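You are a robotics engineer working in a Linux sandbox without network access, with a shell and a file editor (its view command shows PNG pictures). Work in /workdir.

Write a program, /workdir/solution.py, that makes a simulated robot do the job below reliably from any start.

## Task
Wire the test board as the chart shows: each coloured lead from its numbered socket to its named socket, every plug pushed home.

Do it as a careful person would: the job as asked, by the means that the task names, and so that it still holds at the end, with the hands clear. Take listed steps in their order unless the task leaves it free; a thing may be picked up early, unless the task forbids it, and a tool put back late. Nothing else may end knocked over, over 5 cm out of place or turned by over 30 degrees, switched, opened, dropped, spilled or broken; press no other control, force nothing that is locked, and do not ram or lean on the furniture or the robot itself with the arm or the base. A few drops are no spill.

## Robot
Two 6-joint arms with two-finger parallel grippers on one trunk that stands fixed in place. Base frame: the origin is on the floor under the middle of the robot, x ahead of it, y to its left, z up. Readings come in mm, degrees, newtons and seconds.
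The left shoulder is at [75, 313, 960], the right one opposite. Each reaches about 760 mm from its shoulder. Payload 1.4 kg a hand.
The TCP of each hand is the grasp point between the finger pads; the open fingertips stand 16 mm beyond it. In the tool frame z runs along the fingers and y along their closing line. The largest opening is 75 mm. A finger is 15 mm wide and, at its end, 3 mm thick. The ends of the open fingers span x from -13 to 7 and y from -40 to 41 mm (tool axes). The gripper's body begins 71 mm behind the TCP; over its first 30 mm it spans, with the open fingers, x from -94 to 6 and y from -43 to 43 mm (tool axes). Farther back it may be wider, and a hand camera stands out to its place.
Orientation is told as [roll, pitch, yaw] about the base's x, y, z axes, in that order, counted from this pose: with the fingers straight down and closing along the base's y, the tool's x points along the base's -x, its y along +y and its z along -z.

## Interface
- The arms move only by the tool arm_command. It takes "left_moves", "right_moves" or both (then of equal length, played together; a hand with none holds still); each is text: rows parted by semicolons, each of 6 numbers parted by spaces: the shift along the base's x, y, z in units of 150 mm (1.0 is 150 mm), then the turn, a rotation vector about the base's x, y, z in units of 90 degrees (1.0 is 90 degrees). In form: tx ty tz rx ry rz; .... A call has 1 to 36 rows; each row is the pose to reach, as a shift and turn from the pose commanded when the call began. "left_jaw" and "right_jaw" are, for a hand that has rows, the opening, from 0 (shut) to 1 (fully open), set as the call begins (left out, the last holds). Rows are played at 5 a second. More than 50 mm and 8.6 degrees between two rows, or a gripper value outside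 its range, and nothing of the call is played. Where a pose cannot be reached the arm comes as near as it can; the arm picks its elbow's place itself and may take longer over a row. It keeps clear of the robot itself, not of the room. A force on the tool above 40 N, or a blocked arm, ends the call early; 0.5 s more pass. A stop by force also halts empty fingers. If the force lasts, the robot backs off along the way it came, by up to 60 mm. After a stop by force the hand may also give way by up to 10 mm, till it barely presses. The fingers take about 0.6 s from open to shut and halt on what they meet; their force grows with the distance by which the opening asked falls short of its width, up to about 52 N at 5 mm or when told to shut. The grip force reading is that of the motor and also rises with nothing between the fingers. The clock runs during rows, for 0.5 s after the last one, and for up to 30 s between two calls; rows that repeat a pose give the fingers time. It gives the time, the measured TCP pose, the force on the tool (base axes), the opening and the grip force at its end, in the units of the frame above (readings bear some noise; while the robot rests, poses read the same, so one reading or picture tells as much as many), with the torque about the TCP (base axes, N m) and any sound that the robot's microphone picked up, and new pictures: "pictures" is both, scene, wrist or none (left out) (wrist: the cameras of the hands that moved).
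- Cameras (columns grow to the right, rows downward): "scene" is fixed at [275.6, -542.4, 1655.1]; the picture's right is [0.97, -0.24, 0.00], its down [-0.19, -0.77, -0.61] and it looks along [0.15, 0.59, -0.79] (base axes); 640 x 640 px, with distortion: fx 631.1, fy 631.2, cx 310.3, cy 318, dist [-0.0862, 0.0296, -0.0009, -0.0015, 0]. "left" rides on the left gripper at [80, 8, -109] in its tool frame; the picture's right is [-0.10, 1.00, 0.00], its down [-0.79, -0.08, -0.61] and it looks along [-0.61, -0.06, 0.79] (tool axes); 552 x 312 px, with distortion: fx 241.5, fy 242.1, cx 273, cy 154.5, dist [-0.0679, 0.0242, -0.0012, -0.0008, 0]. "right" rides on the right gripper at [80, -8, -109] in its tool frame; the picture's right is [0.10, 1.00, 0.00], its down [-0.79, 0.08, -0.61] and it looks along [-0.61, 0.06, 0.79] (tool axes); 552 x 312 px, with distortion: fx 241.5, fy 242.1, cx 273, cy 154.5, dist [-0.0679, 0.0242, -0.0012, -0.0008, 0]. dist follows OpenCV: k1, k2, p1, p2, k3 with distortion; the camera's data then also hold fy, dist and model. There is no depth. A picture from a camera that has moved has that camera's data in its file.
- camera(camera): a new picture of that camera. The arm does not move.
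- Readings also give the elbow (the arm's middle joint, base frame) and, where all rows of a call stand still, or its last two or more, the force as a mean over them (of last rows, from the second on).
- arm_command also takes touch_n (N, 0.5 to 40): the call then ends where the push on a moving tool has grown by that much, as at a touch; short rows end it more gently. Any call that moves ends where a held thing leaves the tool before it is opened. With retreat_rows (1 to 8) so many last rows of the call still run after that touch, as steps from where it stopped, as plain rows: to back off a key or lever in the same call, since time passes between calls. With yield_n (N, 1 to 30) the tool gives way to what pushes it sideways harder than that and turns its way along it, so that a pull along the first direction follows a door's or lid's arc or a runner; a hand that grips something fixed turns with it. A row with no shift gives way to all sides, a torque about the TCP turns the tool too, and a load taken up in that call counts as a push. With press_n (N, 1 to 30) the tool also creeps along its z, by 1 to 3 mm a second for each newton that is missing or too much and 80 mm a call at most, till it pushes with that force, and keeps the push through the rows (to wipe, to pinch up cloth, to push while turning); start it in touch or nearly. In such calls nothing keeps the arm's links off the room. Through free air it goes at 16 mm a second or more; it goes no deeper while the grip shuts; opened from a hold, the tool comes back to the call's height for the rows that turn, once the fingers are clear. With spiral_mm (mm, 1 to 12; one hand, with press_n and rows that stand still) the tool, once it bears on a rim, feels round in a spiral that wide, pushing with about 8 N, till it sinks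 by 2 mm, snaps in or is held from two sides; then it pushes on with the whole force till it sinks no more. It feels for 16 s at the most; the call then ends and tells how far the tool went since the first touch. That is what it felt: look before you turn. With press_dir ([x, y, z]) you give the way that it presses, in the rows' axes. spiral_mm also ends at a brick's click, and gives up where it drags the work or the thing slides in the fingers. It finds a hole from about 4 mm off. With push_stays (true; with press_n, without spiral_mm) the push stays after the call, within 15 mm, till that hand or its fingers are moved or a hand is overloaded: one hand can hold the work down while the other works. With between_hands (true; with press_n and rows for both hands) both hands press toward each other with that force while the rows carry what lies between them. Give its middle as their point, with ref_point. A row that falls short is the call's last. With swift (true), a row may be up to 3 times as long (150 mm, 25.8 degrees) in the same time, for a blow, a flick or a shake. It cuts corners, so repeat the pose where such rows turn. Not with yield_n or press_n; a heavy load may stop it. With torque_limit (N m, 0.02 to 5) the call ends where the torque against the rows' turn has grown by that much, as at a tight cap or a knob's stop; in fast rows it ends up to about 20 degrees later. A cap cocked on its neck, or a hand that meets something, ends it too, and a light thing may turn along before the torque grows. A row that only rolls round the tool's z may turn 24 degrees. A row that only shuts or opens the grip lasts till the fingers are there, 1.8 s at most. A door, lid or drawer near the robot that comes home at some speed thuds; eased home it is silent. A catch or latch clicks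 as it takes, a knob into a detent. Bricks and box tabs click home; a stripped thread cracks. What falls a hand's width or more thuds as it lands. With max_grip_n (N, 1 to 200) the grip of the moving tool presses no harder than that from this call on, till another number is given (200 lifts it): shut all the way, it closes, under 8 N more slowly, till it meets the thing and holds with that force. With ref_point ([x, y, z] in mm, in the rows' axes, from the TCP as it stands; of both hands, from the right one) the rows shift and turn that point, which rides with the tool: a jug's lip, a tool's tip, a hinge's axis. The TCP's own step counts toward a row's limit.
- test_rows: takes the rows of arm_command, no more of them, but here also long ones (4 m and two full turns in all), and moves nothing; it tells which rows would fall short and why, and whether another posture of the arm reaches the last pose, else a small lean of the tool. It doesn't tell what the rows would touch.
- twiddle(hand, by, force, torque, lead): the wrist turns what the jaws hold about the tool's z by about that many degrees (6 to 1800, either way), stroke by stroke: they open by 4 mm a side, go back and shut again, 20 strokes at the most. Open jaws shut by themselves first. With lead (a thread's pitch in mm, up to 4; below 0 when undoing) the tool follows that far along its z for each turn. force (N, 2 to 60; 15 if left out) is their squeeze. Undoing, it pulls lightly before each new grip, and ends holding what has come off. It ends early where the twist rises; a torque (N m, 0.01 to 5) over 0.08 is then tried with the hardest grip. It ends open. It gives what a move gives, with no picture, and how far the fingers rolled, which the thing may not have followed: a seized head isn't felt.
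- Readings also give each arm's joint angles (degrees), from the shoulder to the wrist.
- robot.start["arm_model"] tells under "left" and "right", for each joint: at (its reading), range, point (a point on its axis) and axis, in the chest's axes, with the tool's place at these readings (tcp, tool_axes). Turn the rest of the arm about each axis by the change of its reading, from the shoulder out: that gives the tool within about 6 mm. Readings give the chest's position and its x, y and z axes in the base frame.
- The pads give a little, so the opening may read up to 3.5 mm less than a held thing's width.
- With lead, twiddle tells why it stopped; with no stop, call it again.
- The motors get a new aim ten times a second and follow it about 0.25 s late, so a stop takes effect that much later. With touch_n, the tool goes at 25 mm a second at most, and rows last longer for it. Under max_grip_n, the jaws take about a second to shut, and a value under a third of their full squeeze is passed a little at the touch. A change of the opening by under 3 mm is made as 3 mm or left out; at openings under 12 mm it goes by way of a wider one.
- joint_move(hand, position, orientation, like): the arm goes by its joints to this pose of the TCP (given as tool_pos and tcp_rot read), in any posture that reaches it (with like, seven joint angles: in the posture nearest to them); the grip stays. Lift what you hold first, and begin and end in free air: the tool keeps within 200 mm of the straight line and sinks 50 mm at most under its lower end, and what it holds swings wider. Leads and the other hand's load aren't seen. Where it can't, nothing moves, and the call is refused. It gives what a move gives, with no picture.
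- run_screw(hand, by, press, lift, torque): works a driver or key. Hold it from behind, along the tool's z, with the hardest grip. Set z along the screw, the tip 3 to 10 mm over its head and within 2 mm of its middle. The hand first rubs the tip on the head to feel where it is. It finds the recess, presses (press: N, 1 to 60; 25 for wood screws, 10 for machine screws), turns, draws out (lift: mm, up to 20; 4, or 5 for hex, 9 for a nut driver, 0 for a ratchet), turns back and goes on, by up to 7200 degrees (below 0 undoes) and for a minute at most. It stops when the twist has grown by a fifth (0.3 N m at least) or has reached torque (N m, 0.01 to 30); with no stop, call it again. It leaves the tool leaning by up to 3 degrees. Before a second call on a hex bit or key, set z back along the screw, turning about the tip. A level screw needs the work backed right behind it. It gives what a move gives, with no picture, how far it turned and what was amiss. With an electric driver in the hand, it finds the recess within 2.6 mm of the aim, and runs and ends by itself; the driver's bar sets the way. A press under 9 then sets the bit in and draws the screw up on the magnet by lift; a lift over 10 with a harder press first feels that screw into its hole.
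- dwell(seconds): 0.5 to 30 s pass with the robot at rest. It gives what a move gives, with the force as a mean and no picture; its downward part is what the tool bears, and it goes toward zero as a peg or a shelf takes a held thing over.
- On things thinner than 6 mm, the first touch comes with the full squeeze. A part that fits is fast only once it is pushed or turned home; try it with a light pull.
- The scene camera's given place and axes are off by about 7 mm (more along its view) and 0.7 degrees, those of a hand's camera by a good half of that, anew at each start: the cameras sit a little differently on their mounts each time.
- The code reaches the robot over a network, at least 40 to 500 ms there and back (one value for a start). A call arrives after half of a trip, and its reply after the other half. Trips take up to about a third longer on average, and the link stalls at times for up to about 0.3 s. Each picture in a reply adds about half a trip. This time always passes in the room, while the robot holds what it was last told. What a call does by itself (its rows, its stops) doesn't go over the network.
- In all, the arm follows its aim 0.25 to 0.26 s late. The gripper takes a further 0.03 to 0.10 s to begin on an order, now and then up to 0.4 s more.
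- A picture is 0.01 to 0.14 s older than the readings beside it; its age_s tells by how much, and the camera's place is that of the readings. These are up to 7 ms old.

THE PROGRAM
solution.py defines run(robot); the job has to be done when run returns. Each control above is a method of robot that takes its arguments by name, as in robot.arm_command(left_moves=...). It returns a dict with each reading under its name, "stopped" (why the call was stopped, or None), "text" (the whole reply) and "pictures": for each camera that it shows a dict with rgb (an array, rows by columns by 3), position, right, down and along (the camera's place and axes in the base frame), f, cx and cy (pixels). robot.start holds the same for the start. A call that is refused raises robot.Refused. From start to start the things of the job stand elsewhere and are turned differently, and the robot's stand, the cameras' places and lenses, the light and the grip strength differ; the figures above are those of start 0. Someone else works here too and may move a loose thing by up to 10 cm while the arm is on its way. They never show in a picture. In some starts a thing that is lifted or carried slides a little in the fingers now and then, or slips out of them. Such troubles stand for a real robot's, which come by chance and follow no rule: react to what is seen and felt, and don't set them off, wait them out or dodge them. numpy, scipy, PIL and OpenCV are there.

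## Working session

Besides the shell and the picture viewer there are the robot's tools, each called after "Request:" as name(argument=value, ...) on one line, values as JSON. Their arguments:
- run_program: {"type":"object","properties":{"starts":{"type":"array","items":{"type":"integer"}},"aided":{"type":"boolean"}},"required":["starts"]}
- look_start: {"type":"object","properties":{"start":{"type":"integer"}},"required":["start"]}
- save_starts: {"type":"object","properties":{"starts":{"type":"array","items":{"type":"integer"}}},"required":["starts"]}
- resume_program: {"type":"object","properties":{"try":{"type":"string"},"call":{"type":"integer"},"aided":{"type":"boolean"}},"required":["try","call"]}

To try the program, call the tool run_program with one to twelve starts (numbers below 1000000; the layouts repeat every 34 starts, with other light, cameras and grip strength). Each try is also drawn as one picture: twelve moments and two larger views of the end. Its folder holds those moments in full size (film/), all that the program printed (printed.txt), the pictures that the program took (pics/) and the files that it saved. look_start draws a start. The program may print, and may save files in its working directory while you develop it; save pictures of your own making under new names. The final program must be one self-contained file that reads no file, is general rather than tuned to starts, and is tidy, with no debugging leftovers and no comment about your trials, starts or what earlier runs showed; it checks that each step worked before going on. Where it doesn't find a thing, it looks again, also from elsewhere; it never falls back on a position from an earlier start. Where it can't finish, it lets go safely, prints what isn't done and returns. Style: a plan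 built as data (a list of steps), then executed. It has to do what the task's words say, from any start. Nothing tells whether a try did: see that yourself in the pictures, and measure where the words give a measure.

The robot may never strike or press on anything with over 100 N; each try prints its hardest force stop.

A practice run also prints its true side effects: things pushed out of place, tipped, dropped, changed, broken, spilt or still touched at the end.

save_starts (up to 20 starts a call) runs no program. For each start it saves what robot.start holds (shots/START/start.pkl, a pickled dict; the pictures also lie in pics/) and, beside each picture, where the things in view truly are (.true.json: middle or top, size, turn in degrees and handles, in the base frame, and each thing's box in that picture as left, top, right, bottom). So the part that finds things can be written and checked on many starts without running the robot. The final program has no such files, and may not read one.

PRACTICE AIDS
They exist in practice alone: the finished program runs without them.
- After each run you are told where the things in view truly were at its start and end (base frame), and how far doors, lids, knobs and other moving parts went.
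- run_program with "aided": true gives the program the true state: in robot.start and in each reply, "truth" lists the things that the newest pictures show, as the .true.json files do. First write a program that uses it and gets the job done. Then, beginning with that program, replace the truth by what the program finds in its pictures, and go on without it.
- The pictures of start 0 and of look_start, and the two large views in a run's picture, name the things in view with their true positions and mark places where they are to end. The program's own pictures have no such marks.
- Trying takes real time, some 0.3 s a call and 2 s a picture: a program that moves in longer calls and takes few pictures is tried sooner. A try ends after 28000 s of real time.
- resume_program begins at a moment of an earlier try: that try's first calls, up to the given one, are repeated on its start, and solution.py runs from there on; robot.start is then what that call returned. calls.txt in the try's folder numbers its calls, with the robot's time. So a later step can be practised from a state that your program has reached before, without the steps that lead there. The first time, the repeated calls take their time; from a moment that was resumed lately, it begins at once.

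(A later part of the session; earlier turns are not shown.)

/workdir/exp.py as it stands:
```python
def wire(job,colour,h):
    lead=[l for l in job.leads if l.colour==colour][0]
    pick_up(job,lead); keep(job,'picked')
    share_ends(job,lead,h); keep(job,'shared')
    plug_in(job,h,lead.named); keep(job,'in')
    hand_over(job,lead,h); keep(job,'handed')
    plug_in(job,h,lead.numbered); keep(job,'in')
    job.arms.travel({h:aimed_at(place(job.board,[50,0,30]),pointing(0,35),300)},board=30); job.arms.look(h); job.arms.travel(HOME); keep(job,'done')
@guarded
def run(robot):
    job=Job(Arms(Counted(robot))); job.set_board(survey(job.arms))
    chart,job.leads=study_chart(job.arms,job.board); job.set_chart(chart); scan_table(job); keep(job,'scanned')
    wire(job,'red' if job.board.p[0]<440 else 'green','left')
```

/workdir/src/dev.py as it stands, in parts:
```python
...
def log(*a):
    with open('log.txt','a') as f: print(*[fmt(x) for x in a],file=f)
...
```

```bash
cd /workdir; cat > L <<'EOF'
#!/bin/bash
# L run n [regex] [width]: tail of a run's log (compacted)
grep -v '\[\]$' /workdir/runs/$1/log.txt | grep -vE '^  look . [0-9]+ $|^ *(~|\^|File|Traceback|raise|$)' | grep -E "${3:-.}" | tail -n $2 | sed -E 's/\.0([],) ])/\1/g; s/, / /g; s/ plug.//g; s/[()\x27]//g; s/^ +//' | cut -c1-${4:-190}
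EOF
for s in 0 30 11; do echo == $s; ./L 027_start$s 14 . 150; done; echo == 2; ./L 027_start2 60 'look|hang|fit|w [12][0-9.]* |Fail' 150
```

```text
== 0
mv l t 220.1 [413.4 131.6 1082.3] [-23.2 -64 -54.8] err [0.8 2.1 0.3] F [-3.85 -1.27 -2.41] w 40.2  
mv l t 222.7 [367.9 96.7 1065.9] [-0 -69.7 -46.3] err [0.2 -0.9 -1.1] F [1.26 -0.08 0.8] w 40.2  
look l 29 [green [430 34 1036] -166 19 green [420 35 1247] 59 6]
hanging_plug 0.1s 1 exp [427.2 36 1039] 98.44 [427.8 37 1037.4] wide 64.97 lean 17.4
look l 30 [green [430 34 1036] -166 19 green [420 35 1247] 59 6]
hanging_plug 0.1s 1 exp [427.2 36 1039] 102.74 [428 36.9 1037.5] wide 64.78 lean 17.4
mv l t 227.3 [419.6 99.3 1058] [0.8 -70.1 -81.4] err [1.4 1.1 1.1] F [-2.64 -0.77 -0.67] w 40.2  
look l 31 [green [430 34 1036] -166 19 green [420 35 1247] 59 6]
hanging_plug 0.3s 2 exp [428 36.9 1037.5] 97.61 [428.8 36.8 1036.2] wide 79.4 lean 12.46
FAILED green,left
share_endsjob,lead,h; keepjob,shared
catchjob OTHER[holder] lead.colour wanted[OTHER[holder]] hang_leadjob holder 60
arms.travel{hand: backedgrasp 60} step=30
<run_path>.Failed: a pose is out of reach
== 30
mv r t 139.4 [370.8 30.1 1290.5] [178.9 -70.1 -82.4] err [0.8 0.1 0.5] F [-2.54 0.17 -0.7] w 15.2  
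mv l t 139.4 [404.5 142.9 1019.4] [-51.1 -34.3 -27.3] err [0.1 0.8 -0.1] F [-4.46 -0.82 -1.16] w 39.9  
mv l t 142.1 [353.3 127.4 992.3] [-0.8 -70 -57.5] err [0.1 0.9 -0.6] F [2.48 0.23 0.62] w 39.9  
look l 25 [red [362 38 1296] 6 175 red [399 44 964] -158 39]
hanging_plug 0.1s 1 exp [398.7 53.9 964.9] 90.87 [401.7 49.3 965.1] wide -70.82 lean 38.78
look l 26 [red [362 38 1296] 6 175 red [399 44 964] -158 39]
hanging_plug 0.1s 1 exp [398.7 53.9 964.9] 90.52 [401.8 49.2 965.2] wide -70.66 lean 38.76
mv l t 145.1 [404.9 111.8 984.3] [-0.1 -69.8 -92.5] err [-0.1 0.5 -0.3] F [-2.35 -1.09 -0.2] w 39.9  
look l 27 [red [362 38 1296] 6 175 red [399 44 964] -158 39]
hanging_plug 0.4s 2 exp [401.8 49.2 965.2] 89.62 [401.9 47.3 964.1] wide -59.98 lean 37.46
FAILED p = line_upjob hand colour part middle half yaw
poses = arms.best[{giver: lifted hand: backedgrasp by} for by in 0 60]
for _ lifted grasp in sortedoptions key=lambda option: option[0] hands=12[0]
<run_path>.Failed: no pose with room enough was found
== 11
mv r t 86 [507 -209.4 915.8] [-0.2 -9.8 11.8] err [-1.4 -1.2 1.3] F [-2.1 -0.7 -0.63] w 75  
mv r t 89 [279.7 -429.1 998.4] [-0 -0.4 -0.2] err [-0.3 0.9 -1.6] F [3.2 -1.41 1.8] w 75  
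KEEP scanned call 44 real 18:32:59 t 89 {}
lying_plugs 2.0s red [64 [377 -206 747] 100 54 [336 -214 747] 100]
mv r t 100.2 [405.7 -186.2 857.8] [-0.1 9.7 18.7] err [0.1 -1.8 0.6] F [-2.74 -0.73 0.12] w 75  
lying_plugs 0.8s red [68 [377 -206 747] 99 39 [336 -212 746] 104]
mv r t 102.3 [404.4 -186 856.7] [-0.1 10 18.7] err [-1.2 -1.7 -0.4] F [-1.26 -0.37 -0.18] w 34.2  
mv r t 105.7 [380.7 -230.8 823.9] [0.3 -24.7 98.5] err [0 -1 -0.5] F [2.64 0.32 -1.07] w 34.2  
fit_plug 0.0s 44.16 [377.9 -204 746]
FAILED Traceback most recent call last:
try: frobot
wirejob,red if job.board.p[0]<440 else green,left
pick_upjob,lead; keepjob,picked
<run_path>.Failed: the red lead is not where it was seen
== 2
look l 30 [red [363 36 937] 174 4 red [373 34 1295] -43 175]
hanging_plug 0.3s 2 exp [365.9 38.5 937.7] 64.29 [363.2 45.7 939.1] wide -10.74 lean 8.92
look l 31 [red [363 36 937] 174 4 red [373 34 1295] -43 175]
fit_plug 0.0s 44.67 [365 44.9 939.3]
look l 32 [red [365 32 936] 135 2 red [373 34 1295] -43 175]
hanging_plug 0.1s 1 exp [365 44.9 939.3] 66.35 [369.4 37.5 936.9] wide -46.35 lean 2.63
look l 33 [red [365 32 936] 135 2 red [373 34 1295] -43 175]
hanging_plug 0.1s 1 exp [365 44.9 939.3] 70.29 [369.7 37.5 937] wide 6.03 lean 2.89
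look l 34 [red [365 32 936] 135 2 red [373 34 1295] -43 175]
hanging_plug 0.2s 2 exp [369.7 37.5 937] 58.88 [367.1 44.6 936] wide -82.68 lean 9.54
mv r t 177.5 [369.6 30.1 1287.4] [-179.2 -70.4 -153.7] err [-0.4 0.1 -2.6] F [-0.89 -2.67 -1.2] w 15.4  
look l 35 [red [370 34 937] 115 3 red [376 29 1296] -63 175]
hanging_plug 0.1s 1 exp [372.3 44.7 936] 67.5 [372.7 40.5 938.6] wide -59.58 lean 3.02
look l 36 [red [370 34 937] 115 3 red [376 29 1296] -63 175]
hanging_plug 0.1s 1 exp [372.3 44.7 936] 71.12 [372.8 40.4 938.7] wide -59.75 lean 2.84
look l 37 [red [370 34 937] 115 3 red [376 29 1296] -63 175]
hanging_plug 0.3s 2 exp [372.8 40.4 938.7] 73.38 [369.8 42.3 939.8] wide -62.49 lean 7.22
mv r t 187.8 [370.3 29.9 1288.7] [179.9 -70.1 -93.4] err [0.3 -0.1 -1.3] F [-2.63 -0.44 -0.8] w 15.4  
look l 38 [red [362 34 937] 174 3 red [364 36 1296] -4 174]
hanging_plug 0.1s 1 exp [359.2 36 939.8] 64.98 [366.4 36.4 938] wide -2.13 lean 1.18
look l 39 [red [362 34 937] 174 3 red [364 36 1296] -4 174]
hanging_plug 0.1s 1 exp [359.2 36 939.8] 67.86 [366.3 36.4 938] wide -1.44 lean 1.09
look l 40 [red [362 34 937] 174 3 red [364 36 1296] -4 174]
hanging_plug 0.2s 2 exp [366.3 36.4 938] 64.6 [364.2 40.4 937.9] wide -88.36 lean 1.6
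look l 41 [red [362 34 937] 174 3 red [365 36 1296] -4 174]
fit_plug 0.0s 55.47 [364.9 42.5 939.1]
mv l t 207.7 [354.8 41 948.1] [2 -45 0.1] err [-0.2 -0.4 0.3] F [0.41 -0.74 1.14] w 13.4  
look l 42 [red [362 33 936] 174 3 red [365 36 1296] -4 174]
hanging_plug 0.1s 1 exp [364.9 42.5 939.1] 68.93 [366.2 37.5 938.3] wide -85.08 lean 2.8
look l 43 [red [362 33 936] 174 3 red [365 36 1296] -4 174]
hanging_plug 0.2s 1 exp [364.9 42.5 939.1] 68.91 [365.8 38.1 938.4] wide -84.25 lean 2.84
look l 44 [red [362 33 936] 174 3 red [365 36 1296] -4 174]
hanging_plug 0.3s 2 exp [365.8 38.1 938.4] 67.1 [365 40.8 939.5] wide 0.9 lean 5.3
look l 45 [red [362 33 936] 174 3 red [365 36 1296] -4 174]
fit_plug 0.0s 44.05 [363.6 40 937.8]
look l 46 [red [358 28 936] 175 3 red [365 36 1295] -4 174]
hanging_plug 0.1s 1 exp [363.6 40 937.8] 68.29 [362.9 32.6 937.5] wide 0.47 lean 1.75
look l 47 [red [358 28 936] 175 3 red [365 36 1295] -4 174]
hanging_plug 0.1s 1 exp [363.6 40 937.8] 66.04 [363 32.2 937.5] wide 0.24 lean 1.82
look l 48 [red [358 28 936] 175 3 red [365 36 1295] -4 174]
hanging_plug 0.3s 2 exp [363 32.2 937.5] 66.13 [360.5 36.6 937.2] wide 89.67 lean 2.56
mv r t 248.4 [369.6 30.6 1288.1] [179.4 -70.3 -122.1] err [-0.3 0.6 -1.9] F [2.74 1.67 1.67] w 15.4  
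look l 49 [red [363 34 937] 145 3 red [371 34 1296] -33 175]
hanging_plug 0.1s 1 exp [365 40.4 937.2] 69.23 [367.4 37.9 938.2] wide 5.84 lean 0.74
look l 50 [red [363 34 937] 145 3 red [371 34 1296] -33 175]
hanging_plug 0.1s 1 exp [365 40.4 937.2] 69.57 [367.4 38 938.2] wide 5.64 lean 0.69
look l 51 [red [363 34 937] 145 3 red [371 34 1296] -33 175]
hanging_plug 0.2s 2 exp [367.4 38 938.2] 59.88 [365.7 41.8 939.5] wide -37.98 lean 1.36
mv r t 257.2 [371 30.1 1288.6] [178.9 -70 -92.8] err [1 0.1 -1.4] F [-3.55 -1.19 -2.17] w 15.4  
look l 52 [red [363 34 937] 145 3 red [365 36 1296] -4 175]
hanging_plug 0.1s 1 exp [360.4 38.1 939.5] 68.85 [366 38.3 938.4] wide -35.5 lean 2.19
look l 53 [red [363 34 937] 145 3 red [365 36 1296] -4 175]
hanging_plug 0.1s 1 exp [360.4 38.1 939.5] 65.33 [366.1 38.1 938.5] wide -35.69 lean 2.48
look l 54 [red [361 34 937] 174 3 red [365 36 1296] -4 175]
hanging_plug 0.2s 2 exp [366.1 38.1 938.5] 64.14 [363.6 42.3 937.8] wide 89.07 lean 1.45
look l 55 [red [361 34 937] 174 3 red [365 36 1296] -4 175]
fit_plug 0.0s 62.67 [365 41.7 939]
mv l t 275.9 [355.6 41.8 948.1] [2.2 -45.1 -2.1] err [-0.2 -0.2 0.2] F [-0.21 0 0.18] w 13.4  
catchjob OTHER[holder] lead.colour wanted[OTHER[holder]] hang_leadjob holder 60
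<run_path>.Failed: the hangingcould not be taken
```

```bash
cd /workdir; ls; wc -l src/*.py exp.py
```

```text
L
T.py
ba.py
ba_views.pkl
bak
boards.npy
build.sh
cal016.pkl
ed.py
exp.py
exp_wire.py
kin.py
lib0.py
m.py
mont.py
pics
runs
shots
show.sh
solution.py
src
start0
t.py
t2.py
v
vm.py
  198 src/a_base.py
  270 src/b_fit.py
  230 src/c_see.py
  223 src/d_motion.py
   80 src/dev.py
   99 src/e_survey.py
  446 src/f_job.py
   13 exp.py
 1559 total
```

```bash
cd /workdir; cat src/a_base.py src/b_fit.py
```

```text
"""Wires the test board as its chart shows.

Lengths are in mm, angles in degrees, forces in N, all in the robot's base frame unless told.
"""
import itertools
import time
from collections import namedtuple

import cv2
import numpy as np
from scipy.optimize import least_squares, linear_sum_assignment
from scipy.spatial.transform import Rotation

HANDS = ("left", "right")
SIDE = {"left": 1, "right": -1}
OTHER = {"left": "right", "right": "left"}
UP = np.array([0.0, 0.0, 1.0])
TABLE_Z = 740.0

Pose = namedtuple("Pose", "p R")


class Failed(Exception):
    """A step did not do what it should."""


# ---------------------------------------------------------------- geometry

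def unit(v):
    v = np.asarray(v, float)
    return v / np.maximum(np.linalg.norm(v, axis=-1, keepdims=True), 1e-9)


def dist(a, b=0.0):
    return np.linalg.norm(np.asarray(a, float) - b, axis=-1)


def wrap(angle, period=360.0):
    return (angle + period / 2) % period - period / 2


def heading(v):
    return np.degrees(np.arctan2(v[1], v[0]))


def rx(a):
    c, s = np.cos(np.radians(a)), np.sin(np.radians(a))
    return np.array([[1, 0, 0], [0, c, -s], [0, s, c]])


def ry(a):
    c, s = np.cos(np.radians(a)), np.sin(np.radians(a))
    return np.array([[c, 0, s], [0, 1, 0], [-s, 0, c]])


def rz(a):
    c, s = np.cos(np.radians(a)), np.sin(np.radians(a))
    return np.array([[c, -s, 0], [s, c, 0], [0, 0, 1]])


def rotvec(R):
    return Rotation.from_matrix(R).as_rotvec()


def rotmat(v):
    return Rotation.from_rotvec(v).as_matrix()


def angle_of(R):
    return np.degrees(np.arccos(np.clip((np.trace(R) - 1) / 2, -1, 1)))


def place(pose, points):
    """Points given in the frame of a pose, in the outer frame."""
    return pose.p + np.asarray(points, float) @ pose.R.T


def compose(a, b):
    return Pose(a.p + a.R @ b.p, a.R @ b.R)


def inverse(a):
    return Pose(-a.R.T @ a.p, a.R.T)


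def shifted(pose, by):
    return Pose(pose.p + by, pose.R)


DOWN = np.diag([-1.0, 1.0, -1.0])


def pointing(yaw, tilt):
    """Tool axes with the fingers raised by tilt from straight down toward yaw, camera below."""
    return rz(yaw) @ ry(-tilt) @ DOWN


# ---------------------------------------------------------------- the arms

JOINT_RANGE = np.array([[-148, 173], [-88, 118], [14, 175], [-88, 88], [2, 178], [-118, 118]], float)
JOINT_STIFFNESS = np.array([200.0, 400.0, 200.0, 15.0, 15.0, 15.0])  # N m per radian
UPPER_ARM, FOREARM, WRIST_DROP = 264.0, np.array([245.0, 0.0, 60.0]), 74.0
WRIST_TO_TCP = np.array([44.0, 0.0, 166.3])


def shoulder(hand):
    return np.array([60.0, 300.0 * SIDE[hand], 960.0])


def forward(hand, q):
    """The tool's pose, and each joint's axis and place, at joint angles q."""
    s = SIDE[hand]
    swing = rz(-s * q[0])
    p2 = shoulder(hand) + 20 * swing[:, 0]
    p3 = p2 + UPPER_ARM * (swing @ ry(q[1]))[:, 2]
    p4 = p3 + swing @ ry(q[1] + q[2] - 90) @ FOREARM
    r4 = swing @ ry(q[1] + q[2] + q[3] - 180)
    wrist = p4 - WRIST_DROP * r4[:, 2]
    r5 = r4 @ rx(s * (q[4] - 90))
    R = r5 @ rz(s * q[5]) @ DOWN
    axes = np.array([-s * UP, swing[:, 1], swing[:, 1], swing[:, 1], s * r4[:, 0], s * r5[:, 2]])
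    return Pose(wrist + R @ WRIST_TO_TCP, R), axes, np.array([shoulder(hand), p2, p3, p4, wrist, wrist])


def joints(hand, pose):
    """Joint angles for a tool pose, and a number above 0 if it is too far away."""
    s = SIDE[hand]
    d = pose.p - pose.R @ WRIST_TO_TCP - shoulder(hand)
    azimuth = heading(d)
    m = rz(-azimuth) @ pose.R @ DOWN
    pitch = -np.arctan2(m[0, 2], m[2, 2])
    lean, roll = np.degrees([-np.arcsin(np.clip(m[1, 2], -1, 1)), np.arctan2(m[1, 0], m[1, 1])])
    r = np.hypot(d[0], d[1]) - 20 - WRIST_DROP * np.sin(pitch)
    z = d[2] + WRIST_DROP * np.cos(pitch)
    fore = dist(FOREARM)
    cosine = (r * r + z * z - UPPER_ARM ** 2 - fore ** 2) / (2 * UPPER_ARM * fore)
    bend = np.arccos(np.clip(cosine, -1, 1))
    q2 = np.degrees(np.arctan2(r, z) - np.arctan2(fore * np.sin(bend), UPPER_ARM + fore * np.cos(bend)))
    q3 = np.degrees(bend + np.arctan2(FOREARM[2], FOREARM[0]))
    q = np.array([-s * azimuth, q2, q3, 180 - np.degrees(pitch) - q2 - q3, 90 + s * lean, s * roll])
    return q, max(cosine - 1, 0.0)


# ---------------------------------------------------------------- pictures

class View:
    """One picture with its camera."""

    def __init__(self, picture, pose, white=None):
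        self.pose, self.white = pose, white
        self.rgb = np.asarray(picture["rgb"], np.float32)
        self.focal = np.array([picture["f"], picture.get("fy", picture["f"])], float)
        self.centre = np.array([picture["cx"], picture["cy"]], float)
        self.dist = np.asarray(picture.get("dist", np.zeros(5)), float)
        self.covered = np.zeros(self.rgb.shape[:2], np.uint8)

    def pixels(self, points):
        """Where points show; those behind or far beside the camera land outside the picture."""
        c = (np.asarray(points, float) - self.pose.p) @ self.pose.R
        depth = np.maximum(c[..., 2], 1e-3)
        x, y = np.clip(c[..., 0] / depth, -2, 2), np.clip(c[..., 1] / depth, -2, 2)
        k1, k2, p1, p2, k3 = self.dist
        r2 = x * x + y * y
        gain = 1 + r2 * (k1 + r2 * (k2 + r2 * k3))
        u = x * gain + 2 * p1 * x * y + p2 * (r2 + 2 * x * x)
        v = y * gain + p1 * (r2 + 2 * y * y) + 2 * p2 * x * y
        return np.stack([u, v], -1) * self.focal + self.centre

    def rays(self, pixels):
        pixels = np.asarray(pixels, float)
        K = np.array([[self.focal[0], 0, self.centre[0]], [0, self.focal[1], self.centre[1]], [0, 0, 1]])
        flat = cv2.undistortPoints(pixels.reshape(-1, 1, 2), K, self.dist)[:, 0]
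        return unit(np.c_[flat, np.ones(len(flat))] @ self.pose.R.T).reshape(pixels.shape[:-1] + (3,))

    def inside(self, pixels, margin=0.0):
        size = np.array(self.rgb.shape[1::-1])
        return ((pixels >= margin) & (pixels <= size - 1 - margin)).all(-1)

    def cover(self, corners):
        """Leaves out the part of the picture that a solid with these corners covers."""
        cv2.fillConvexPoly(self.covered, cv2.convexHull(self.pixels(corners).round().astype(np.int32)), 1)

    def cover_box(self, frame, low, high):
        corners = place(frame, np.stack(np.meshgrid(*np.linspace(low, high, 7).T), -1).reshape(-1, 3))
        near = self.inside(self.pixels(corners), -100)
        if near.any():
            self.cover(corners[near])

    def shows(self, pixels):
        return self.inside(pixels, 1) & (self.sample(pixels, self.covered) == 0)

    def sample(self, pixels, image=None):
        image = self.rgb if image is None else image
        flat = np.asarray(pixels, np.float32).reshape(-1, 2)
        grid = np.zeros((len(flat) // 1024 + 1, 1024, 2), np.float32)
        grid.reshape(-1, 2)[:len(flat)] = flat
        values = cv2.remap(image, grid, None, cv2.INTER_LINEAR, borderMode=cv2.BORDER_REPLICATE)
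        return values.reshape((-1,) + image.shape[2:])[:len(flat)].reshape(pixels.shape[:-1] + image.shape[2:])


# ---------------------------------------------------------------- fitting models to edges

Edges = namedtuple("Edges", "points along weight bright")


def box_hides(eye, points, low, high):
    """Whether a box lies between the eye and the points (all in the box's frame)."""
    way = eye - points
    way = np.where(np.abs(way) < 1e-6, 1e-6, way)
    a, b = (np.asarray(low) - points) / way, (np.asarray(high) - points) / way
    enter, leave = np.minimum(a, b).max(-1), np.maximum(a, b).min(-1)
    return (leave > np.maximum(enter, 0)) & (enter < 1)


def trace_edges(view, points, along, reach, bright=None):
    """Seeks the picture's edge across each model edge.

    Gives the offset in pixels, its strength, the strength right on the model's edge, and how
    the offset follows a move of the point. With bright (a step toward the brighter side), only
    edges of that sense count.
    """
    at = view.pixels(points)
    tangent = unit(view.pixels(points + 0.3 * along) - at)
    normal = tangent[..., ::-1] * [1, -1]
    slope = np.stack([((view.pixels(points + 0.3 * axis) - at) * normal).sum(-1) / 0.3 for axis in np.eye(3)], -1)
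    pace = max(0.5, reach / 8)
    count = int(np.ceil(reach / pace)) + 1
    offsets = np.arange(-count, count + 1) * pace
    line = at[..., None, :] + normal[..., None, :] * offsets[:, None]
    colour = sum(view.sample(line + k * tangent[..., None, :]) for k in (-1.2, 0.0, 1.2)) / 3
    change = colour[..., 2:, :] - colour[..., :-2, :]
    strength = np.sqrt((change ** 2).sum(-1))
    if bright is not None:
        sense = np.sign((slope * bright).sum(-1))[..., None]
        strength = strength * (change.sum(-1) * sense >= 0)
    offsets = offsets[1:-1]
    best = (np.sqrt(strength) * (1 - 0.4 * (offsets / offsets[-1]) ** 2)).argmax(-1).clip(1, len(offsets) - 2)
    before, peak, after = (np.take_along_axis(strength, best[..., None] + k, -1)[..., 0] for k in (-1, 0, 1))
    offset = offsets[best] + pace * np.clip(0.5 * (before - after) / np.minimum(before - 2 * peak + after, -1e-3), -1, 1)
    seen = view.inside(at, 2)
    return offset, peak * seen, strength[..., count - 1] * seen, slope


def fit_poses(views, p, R, model, prior, spread, reaches):
    """Refines many poses of a model at once.

    model(eye) gives the edges that show from eye, in the model's frame. The poses are drawn
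    toward prior, whose spread is a 6 by 6 matrix (mm and radians). Gives places, axes and
    each pose's support in the pictures.
    """
    precision = np.linalg.inv(spread)
    for reach in reaches:
        away = np.c_[p - prior.p, rotvec(R @ np.swapaxes(prior.R, -1, -2))]
        normal, pull = np.tile(precision, (len(p), 1, 1)), -away @ precision
        support = -0.5 * np.einsum("hi,ij,hj->h", away, precision, away)
        for view in views:
            edges = model(np.einsum("hji,hj->hi", R, view.pose.p - p))
            turned = [None if v is None else v @ np.swapaxes(R, 1, 2) for v in (edges.points, edges.along, edges.bright)]
            points = turned[0] + p[:, None]
            offset, strength, on_edge, slope = trace_edges(view, points, turned[1], reach, turned[2])
            weight = edges.weight * (view.sample(view.pixels(points), view.covered) == 0)
            support += (weight * (np.log1p(on_edge / 6) - 0.6)).sum(1)
            scale = max(0.4, reach / 3)
            weight = weight * strength ** 2 / (strength ** 2 + 64) / (scale ** 2 + offset ** 2)
            jacobian = np.concatenate([slope, np.cross(turned[0], slope)], -1)
            normal += np.einsum("hn,hni,hnj->hij", weight, jacobian, jacobian)
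            pull += np.einsum("hn,hni->hi", weight * offset, jacobian)
        step = np.linalg.solve(normal, pull[..., None])[..., 0]
        p, R = p + step[:, :3], rotmat(step[:, 3:]) @ R
    return p, R, support


def spread_of(mm, degrees, axes=np.eye(3)):
    """The spread of a pose, from standard deviations along and about the given axes."""
    frame = np.kron(np.eye(2), axes)
    return frame @ np.diag(np.r_[np.ones(3) * mm, np.radians(np.ones(3) * degrees)] ** 2) @ frame.T


# ---------------------------------------------------------------- the hand in its own camera
# Points on the open finger at +y, in the tool's frame.

FINGER_OUTSIDE = np.array([(4.5, 40.9, 14.5), (4.5, 45.3, -9.5), (4.5, 62.0, -50.0)])
FINGER_INSIDE = np.array([(-8.5, 37.5, 11.5), (-15.5, 37.5, 0.5), (-26.5, 37.5, -14.5), (-40.5, 37.5, -36.5)])
FINGER_END = np.array([4.5, 39.2, 15.8])
OPEN = 75.0


def hand_mask(view, tool, width):
    """The pixels that the camera's own gripper covers."""
    tip = np.r_[FINGER_OUTSIDE[:2], FINGER_INSIDE[:2], [FINGER_END, (4.5, 37.5, 15.8)]]
    root = np.r_[FINGER_OUTSIDE[1:], FINGER_INSIDE[1:], [(4.5, 63, -70), (-58, 37.5, -55)]]
    parts = [(part - [0, (OPEN - width) / 2, 0]) * [1, s, 1] for part in (tip, root) for s in (1, -1)]
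    parts.append(np.array(list(itertools.product((4.5,), (-20 - width * 0.6, 20 + width * 0.6), (-60, -125)))))
    mask = np.zeros(view.rgb.shape[:2], np.uint8)
    for part in parts:
        cv2.fillConvexPoly(mask, cv2.convexHull(view.pixels(place(tool, part)).round().astype(np.int32)), 1)
    return cv2.dilate(mask, np.ones((3, 3), np.uint8))


def fit_mount(pictures, mount):
    """The camera's true pose on its tool, from the outline of the open fingers."""
    rows = []
    for s in (1, -1):
        for line, out in ((FINGER_OUTSIDE * [1, s, 1], s), (FINGER_INSIDE * [1, s, 1], -s)):
            rows += [np.r_[a + t * (b - a), unit(b - a), 0, out, 0]
                     for a, b in zip(line, line[1:]) for t in np.linspace(0.15, 0.85, 6)]
        rows += [np.r_[FINGER_END * [1, s, 1], 0, 1, 0, UP]] * 4
    points, along, bright = np.split(np.array(rows), 3, axis=1)
    starts = mount.p + np.array(list(itertools.product((-5.0, 0.0, 5.0), repeat=3)))
    p, R, support = fit_poses([View(picture, mount) for picture in pictures], starts, np.tile(np.eye(3), (27, 1, 1)),
                              lambda eye: Edges(points - mount.p, along, np.ones((len(eye), len(points))), bright),
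                              Pose(mount.p, np.eye(3)), spread_of(4, 0.2), (8, 6, 4, 3, 2, 1.5, 1.5))
    best = support.argmax()
    return compose(inverse(Pose(p[best] - R[best] @ mount.p, R[best])), mount)


# ---------------------------------------------------------------- the board
# Its frame: origin on the wood under the middle of the numbered row, x toward the named row, y along the rows.

SOCKETS = 8
PITCH, NAMED_X, SOCKET_Z, BOARD_Z = 42.0, 95.0, 22.0, TABLE_Z + 15
BAR = np.array([[-14.0, -167.0, 0.0], [14.0, 167.0, SOCKET_Z]])
BLOCK = np.array([[-12.0, -13.0, 0.0], [12.0, 13.0, SOCKET_Z]])
WOOD = np.array([[-54.0, -179.0], [163.0, 179.0]])
NUMBER_LABEL = np.array([[-41.0, -15.0], [-19.0, 15.0]])
NAME_LABEL = np.array([[57.0, -20.0], [73.0, 20.0]])
HOLE = np.array([[-4.35, -6.0], [4.35, 6.0]])

Socket = namedtuple("Socket", "named index")


def mouth(socket):
    """The middle of a socket's opening, in the board's frame."""
    return np.array([NAMED_X * socket.named, ((SOCKETS - 1) / 2 - socket.index) * PITCH, SOCKET_Z])


def board_edges():
    rows = []

    def outline(corners, z, inside_bright, sides, count):
        (x0, y0), (x1, y1) = corners[0][:2], corners[1][:2]
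        for t in (np.arange(count) + 0.7) / (count + 0.4):
            x, y = x0 + t * (x1 - x0), y0 + t * (y1 - y0)
            for side, point, inward in (("f", (x0, y), (1, 0)), ("b", (x1, y), (-1, 0)),
                                        ("r", (x, y0), (0, 1)), ("l", (x, y1), (0, -1))):
                if side in sides:
                    rows.append([*point, z, inward[1], inward[0], 0, *np.multiply(inward, inside_bright), 0])

    for index in range(SOCKETS):
        near, far = mouth(Socket(False, index))[:2], mouth(Socket(True, index))[:2]
        outline(NUMBER_LABEL + near, 0, 1, "fbrl", 4)
        outline(NAME_LABEL + near, 0, 1, "fb", 4)
        outline(HOLE + far, SOCKET_Z, -1, "fbrl", 3)
        outline(BLOCK[:, :2] + far, SOCKET_Z, 1, "brl", 3)
    outline(BAR, 0, -1, "f", 24)
    outline(BAR, SOCKET_Z, -1, "b", 24)
    outline(BAR, SOCKET_Z, -1, "rl", 4)
    return np.split(np.array(rows, float), 3, axis=1)


BOARD_EDGES = board_edges()


def board_model(eye):
    points, along, bright = BOARD_EDGES
    boxes = [BAR] + [BLOCK + mouth(Socket(True, index)) * [1, 1, 0] for index in range(SOCKETS)]
    hidden = np.any([box_hides(eye[:, None], points, low + 0.6, high - 0.6) for low, high in boxes], 0)
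    return Edges(points, along, 1.0 - hidden, bright)


def fit_board(view, guess, doubt=4.0):
    """The board as this picture shows it, from a guess good to about doubt, and its support."""
    steps = (-1.5, 0, 1.5)
    starts = guess.p + doubt * np.array(list(itertools.product(steps, steps, (0,))))
    p, R, support = fit_poses([view], starts, np.tile(guess.R, (len(starts), 1, 1)), board_model, guess,
                              spread_of(2 * doubt, doubt / 2), (7, 6, 5, 4, 3, 2, 1.5, 1.5))
    best = support.argmax()
    return Pose(p[best], R[best]), support[best]


def seek_board(view):
    """Finds the board anywhere on the table, by its blue bar and white labels on brown wood.

    The camera may look some degrees off its readings, so several leans of it are tried.
    """
    warmth = np.log((view.rgb[..., 0] + 8) / (view.rgb[..., 2] + 8))
    warmth = np.clip(warmth - np.median(warmth[view.covered == 0]), -0.5, 0.5) * (view.covered == 0)
    cell, half = 4.0, np.array([112.0, 200.0])
    around = np.stack(np.mgrid[-half[0]:half[0]:cell, -half[1]:half[1]:cell], -1)
    kernels = {}
    for yaw in range(-18, 19, 3):
        x, y = np.moveaxis(around @ rz(yaw)[:2, :2], -1, 0)
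        on_wood = (x > WOOD[0, 0]) & (np.abs(y) < WOOD[1, 1])
        label = (x > NUMBER_LABEL[0, 0]) & (x < NUMBER_LABEL[1, 0]) & (np.abs(wrap(y - PITCH / 2, PITCH)) < NUMBER_LABEL[1, 1])
        label |= (x > NAME_LABEL[0, 0]) & (x < NAME_LABEL[1, 0])
        low = on_wood * ((x < BAR[0, 0] - 2) | ((x > 42) & (x < 80))) - 2.0 * label * (np.abs(y) < 168)
        kernels[yaw] = (low.astype(np.float32), -np.float32((np.abs(x) < BAR[1, 0]) & (np.abs(y) < BAR[1, 1])))
    ground = np.stack(np.mgrid[120:780:cell, -480:600:cell], -1)
    found = []
    for a, b in itertools.product(range(-8, 9, 4), repeat=2):
        lean = Pose(view.pose.p - rx(a) @ ry(b) @ view.pose.p, rx(a) @ ry(b))
        flats = []
        for z in (BOARD_Z, BOARD_Z + SOCKET_Z):
            pixels = view.pixels(place(lean, np.dstack([ground, np.full(ground.shape[:2], z)])))
            flats.append(np.float32(view.sample(pixels, np.float32(warmth)) * view.inside(pixels)))
        for yaw, pair in kernels.items():
            score = sum(cv2.matchTemplate(flat, kernel, cv2.TM_CCORR) for flat, kernel in zip(flats, pair))
            i, j = np.unravel_index(score.argmax(), score.shape)
            found.append((score[i, j], compose(lean, Pose(np.r_[ground[i, j] + half, BOARD_Z], rz(yaw)))))
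    found.sort(key=lambda item: -item[0])
    best = max((fit_board(view, guess, 6.0) for _, guess in found[:6]), key=lambda item: item[1])[0]
    return max((fit_board(view, shifted(best, k * PITCH * best.R[:, 1])) for k in range(-3, 4)), key=lambda item: item[1])


# ---------------------------------------------------------------- the plug
# Its frame: origin in the middle of the body's shoulder, z toward the tip, x along the body's wider side.

BODY = np.array([[-8.0, -7.0, -24.0], [8.0, 7.0, 0.0]])
TIP = np.array([[-5.25, -3.75, 0.0], [5.25, 3.75, 8.5]])
TIP_END = np.array([3.6, 2.9, 10.0])
ROUNDING, BOOT_END, BOOT_RADII = 1.2, -33.0, (4.5, 2.9)


def plug_edges():
    """Rows of point, direction, the normals of the two faces that meet there, and the rounding."""
    rows = []

    def edge(a, b, first, second, count, radius=0.0):
        first, second = unit(first), unit(second)
        for t in (np.arange(count) + 0.8) / (count + 0.6):
            rows.append(np.r_[a + t * (b - a) - radius * (first + second), unit(b - a), first, second, radius])

    for sx, sy in itertools.product((1, -1), repeat=2):
        for (low, high), count, radius in ((BODY, 6, ROUNDING), (TIP, 3, 0.0)):
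            corner = high * [sx, sy, 0]
            edge(corner + UP * low[2], corner + UP * high[2], (sx, 0, 0), (0, sy, 0), count, radius)
    for axis, sign in itertools.product((0, 1), (1, -1)):
        out, across = sign * np.eye(3)[axis], np.eye(3)[1 - axis]
        for half, z, first, second, radius in ((BODY[1], BODY[0, 2], out, -UP, ROUNDING), (BODY[1], 0, out, UP, ROUNDING),
                                               (TIP[1], 0, out, out, 0.0), (TIP[1], TIP[1, 2], out, out + UP, 0.0),
                                               (TIP_END, TIP_END[2], out + UP, UP, 0.0)):
            middle, span = out * half[axis] + UP * z, across * half[1 - axis]
            edge(middle - span, middle + span, first, second, 4 if radius else 3, radius)
    return np.split(np.array(rows), [3, 6, 9, 12], axis=1)


PLUG_EDGES = plug_edges()


def plug_model(eye):
    points, along, first, second, radius = PLUG_EDGES
    way = unit(eye[:, None] - points)
    facing = np.stack([(way * first).sum(-1), (way * second).sum(-1)])
    front, outline = facing.max(0), facing.min(0) < 0
    weight = np.clip(front / 0.1, 0, 1) * np.where(outline | (first == second).all(1), 1.0, 0.4)
    grazing = unit(np.cross(way, along))
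    grazing *= np.sign((grazing * (first + second)).sum(-1, keepdims=True))
    points = points + radius * np.where(outline[..., None], grazing, unit(first + second))
    sideways, toward = unit(np.cross(eye, UP))[:, None], unit(eye * [1, 1, 0])[:, None]
    t, sign = np.array([0.25, 0.55, 0.85] * 2)[:, None], np.repeat([1, -1], 3)[:, None]
    slant = sideways * sign * (BOOT_RADII[1] - BOOT_RADII[0]) + UP * (BOOT_END - BODY[0, 2])
    boot = sideways * sign * BOOT_RADII[0] + UP * BODY[0, 2] + t * slant
    points = np.concatenate([points, boot, toward * BOOT_RADII[1] + UP * BOOT_END], 1)
    along = np.concatenate([np.broadcast_to(along, way.shape), unit(slant), sideways], 1)
    weight = np.c_[weight, np.ones((len(eye), len(t))), np.full(len(eye), 2.0)]
    for (low, high), margin in ((BODY, 0.7), (TIP, 0.3)):
        weight = weight * ~box_hides(eye[:, None], points, low + margin, high - margin)
    return Edges(points, along, weight, None)
```

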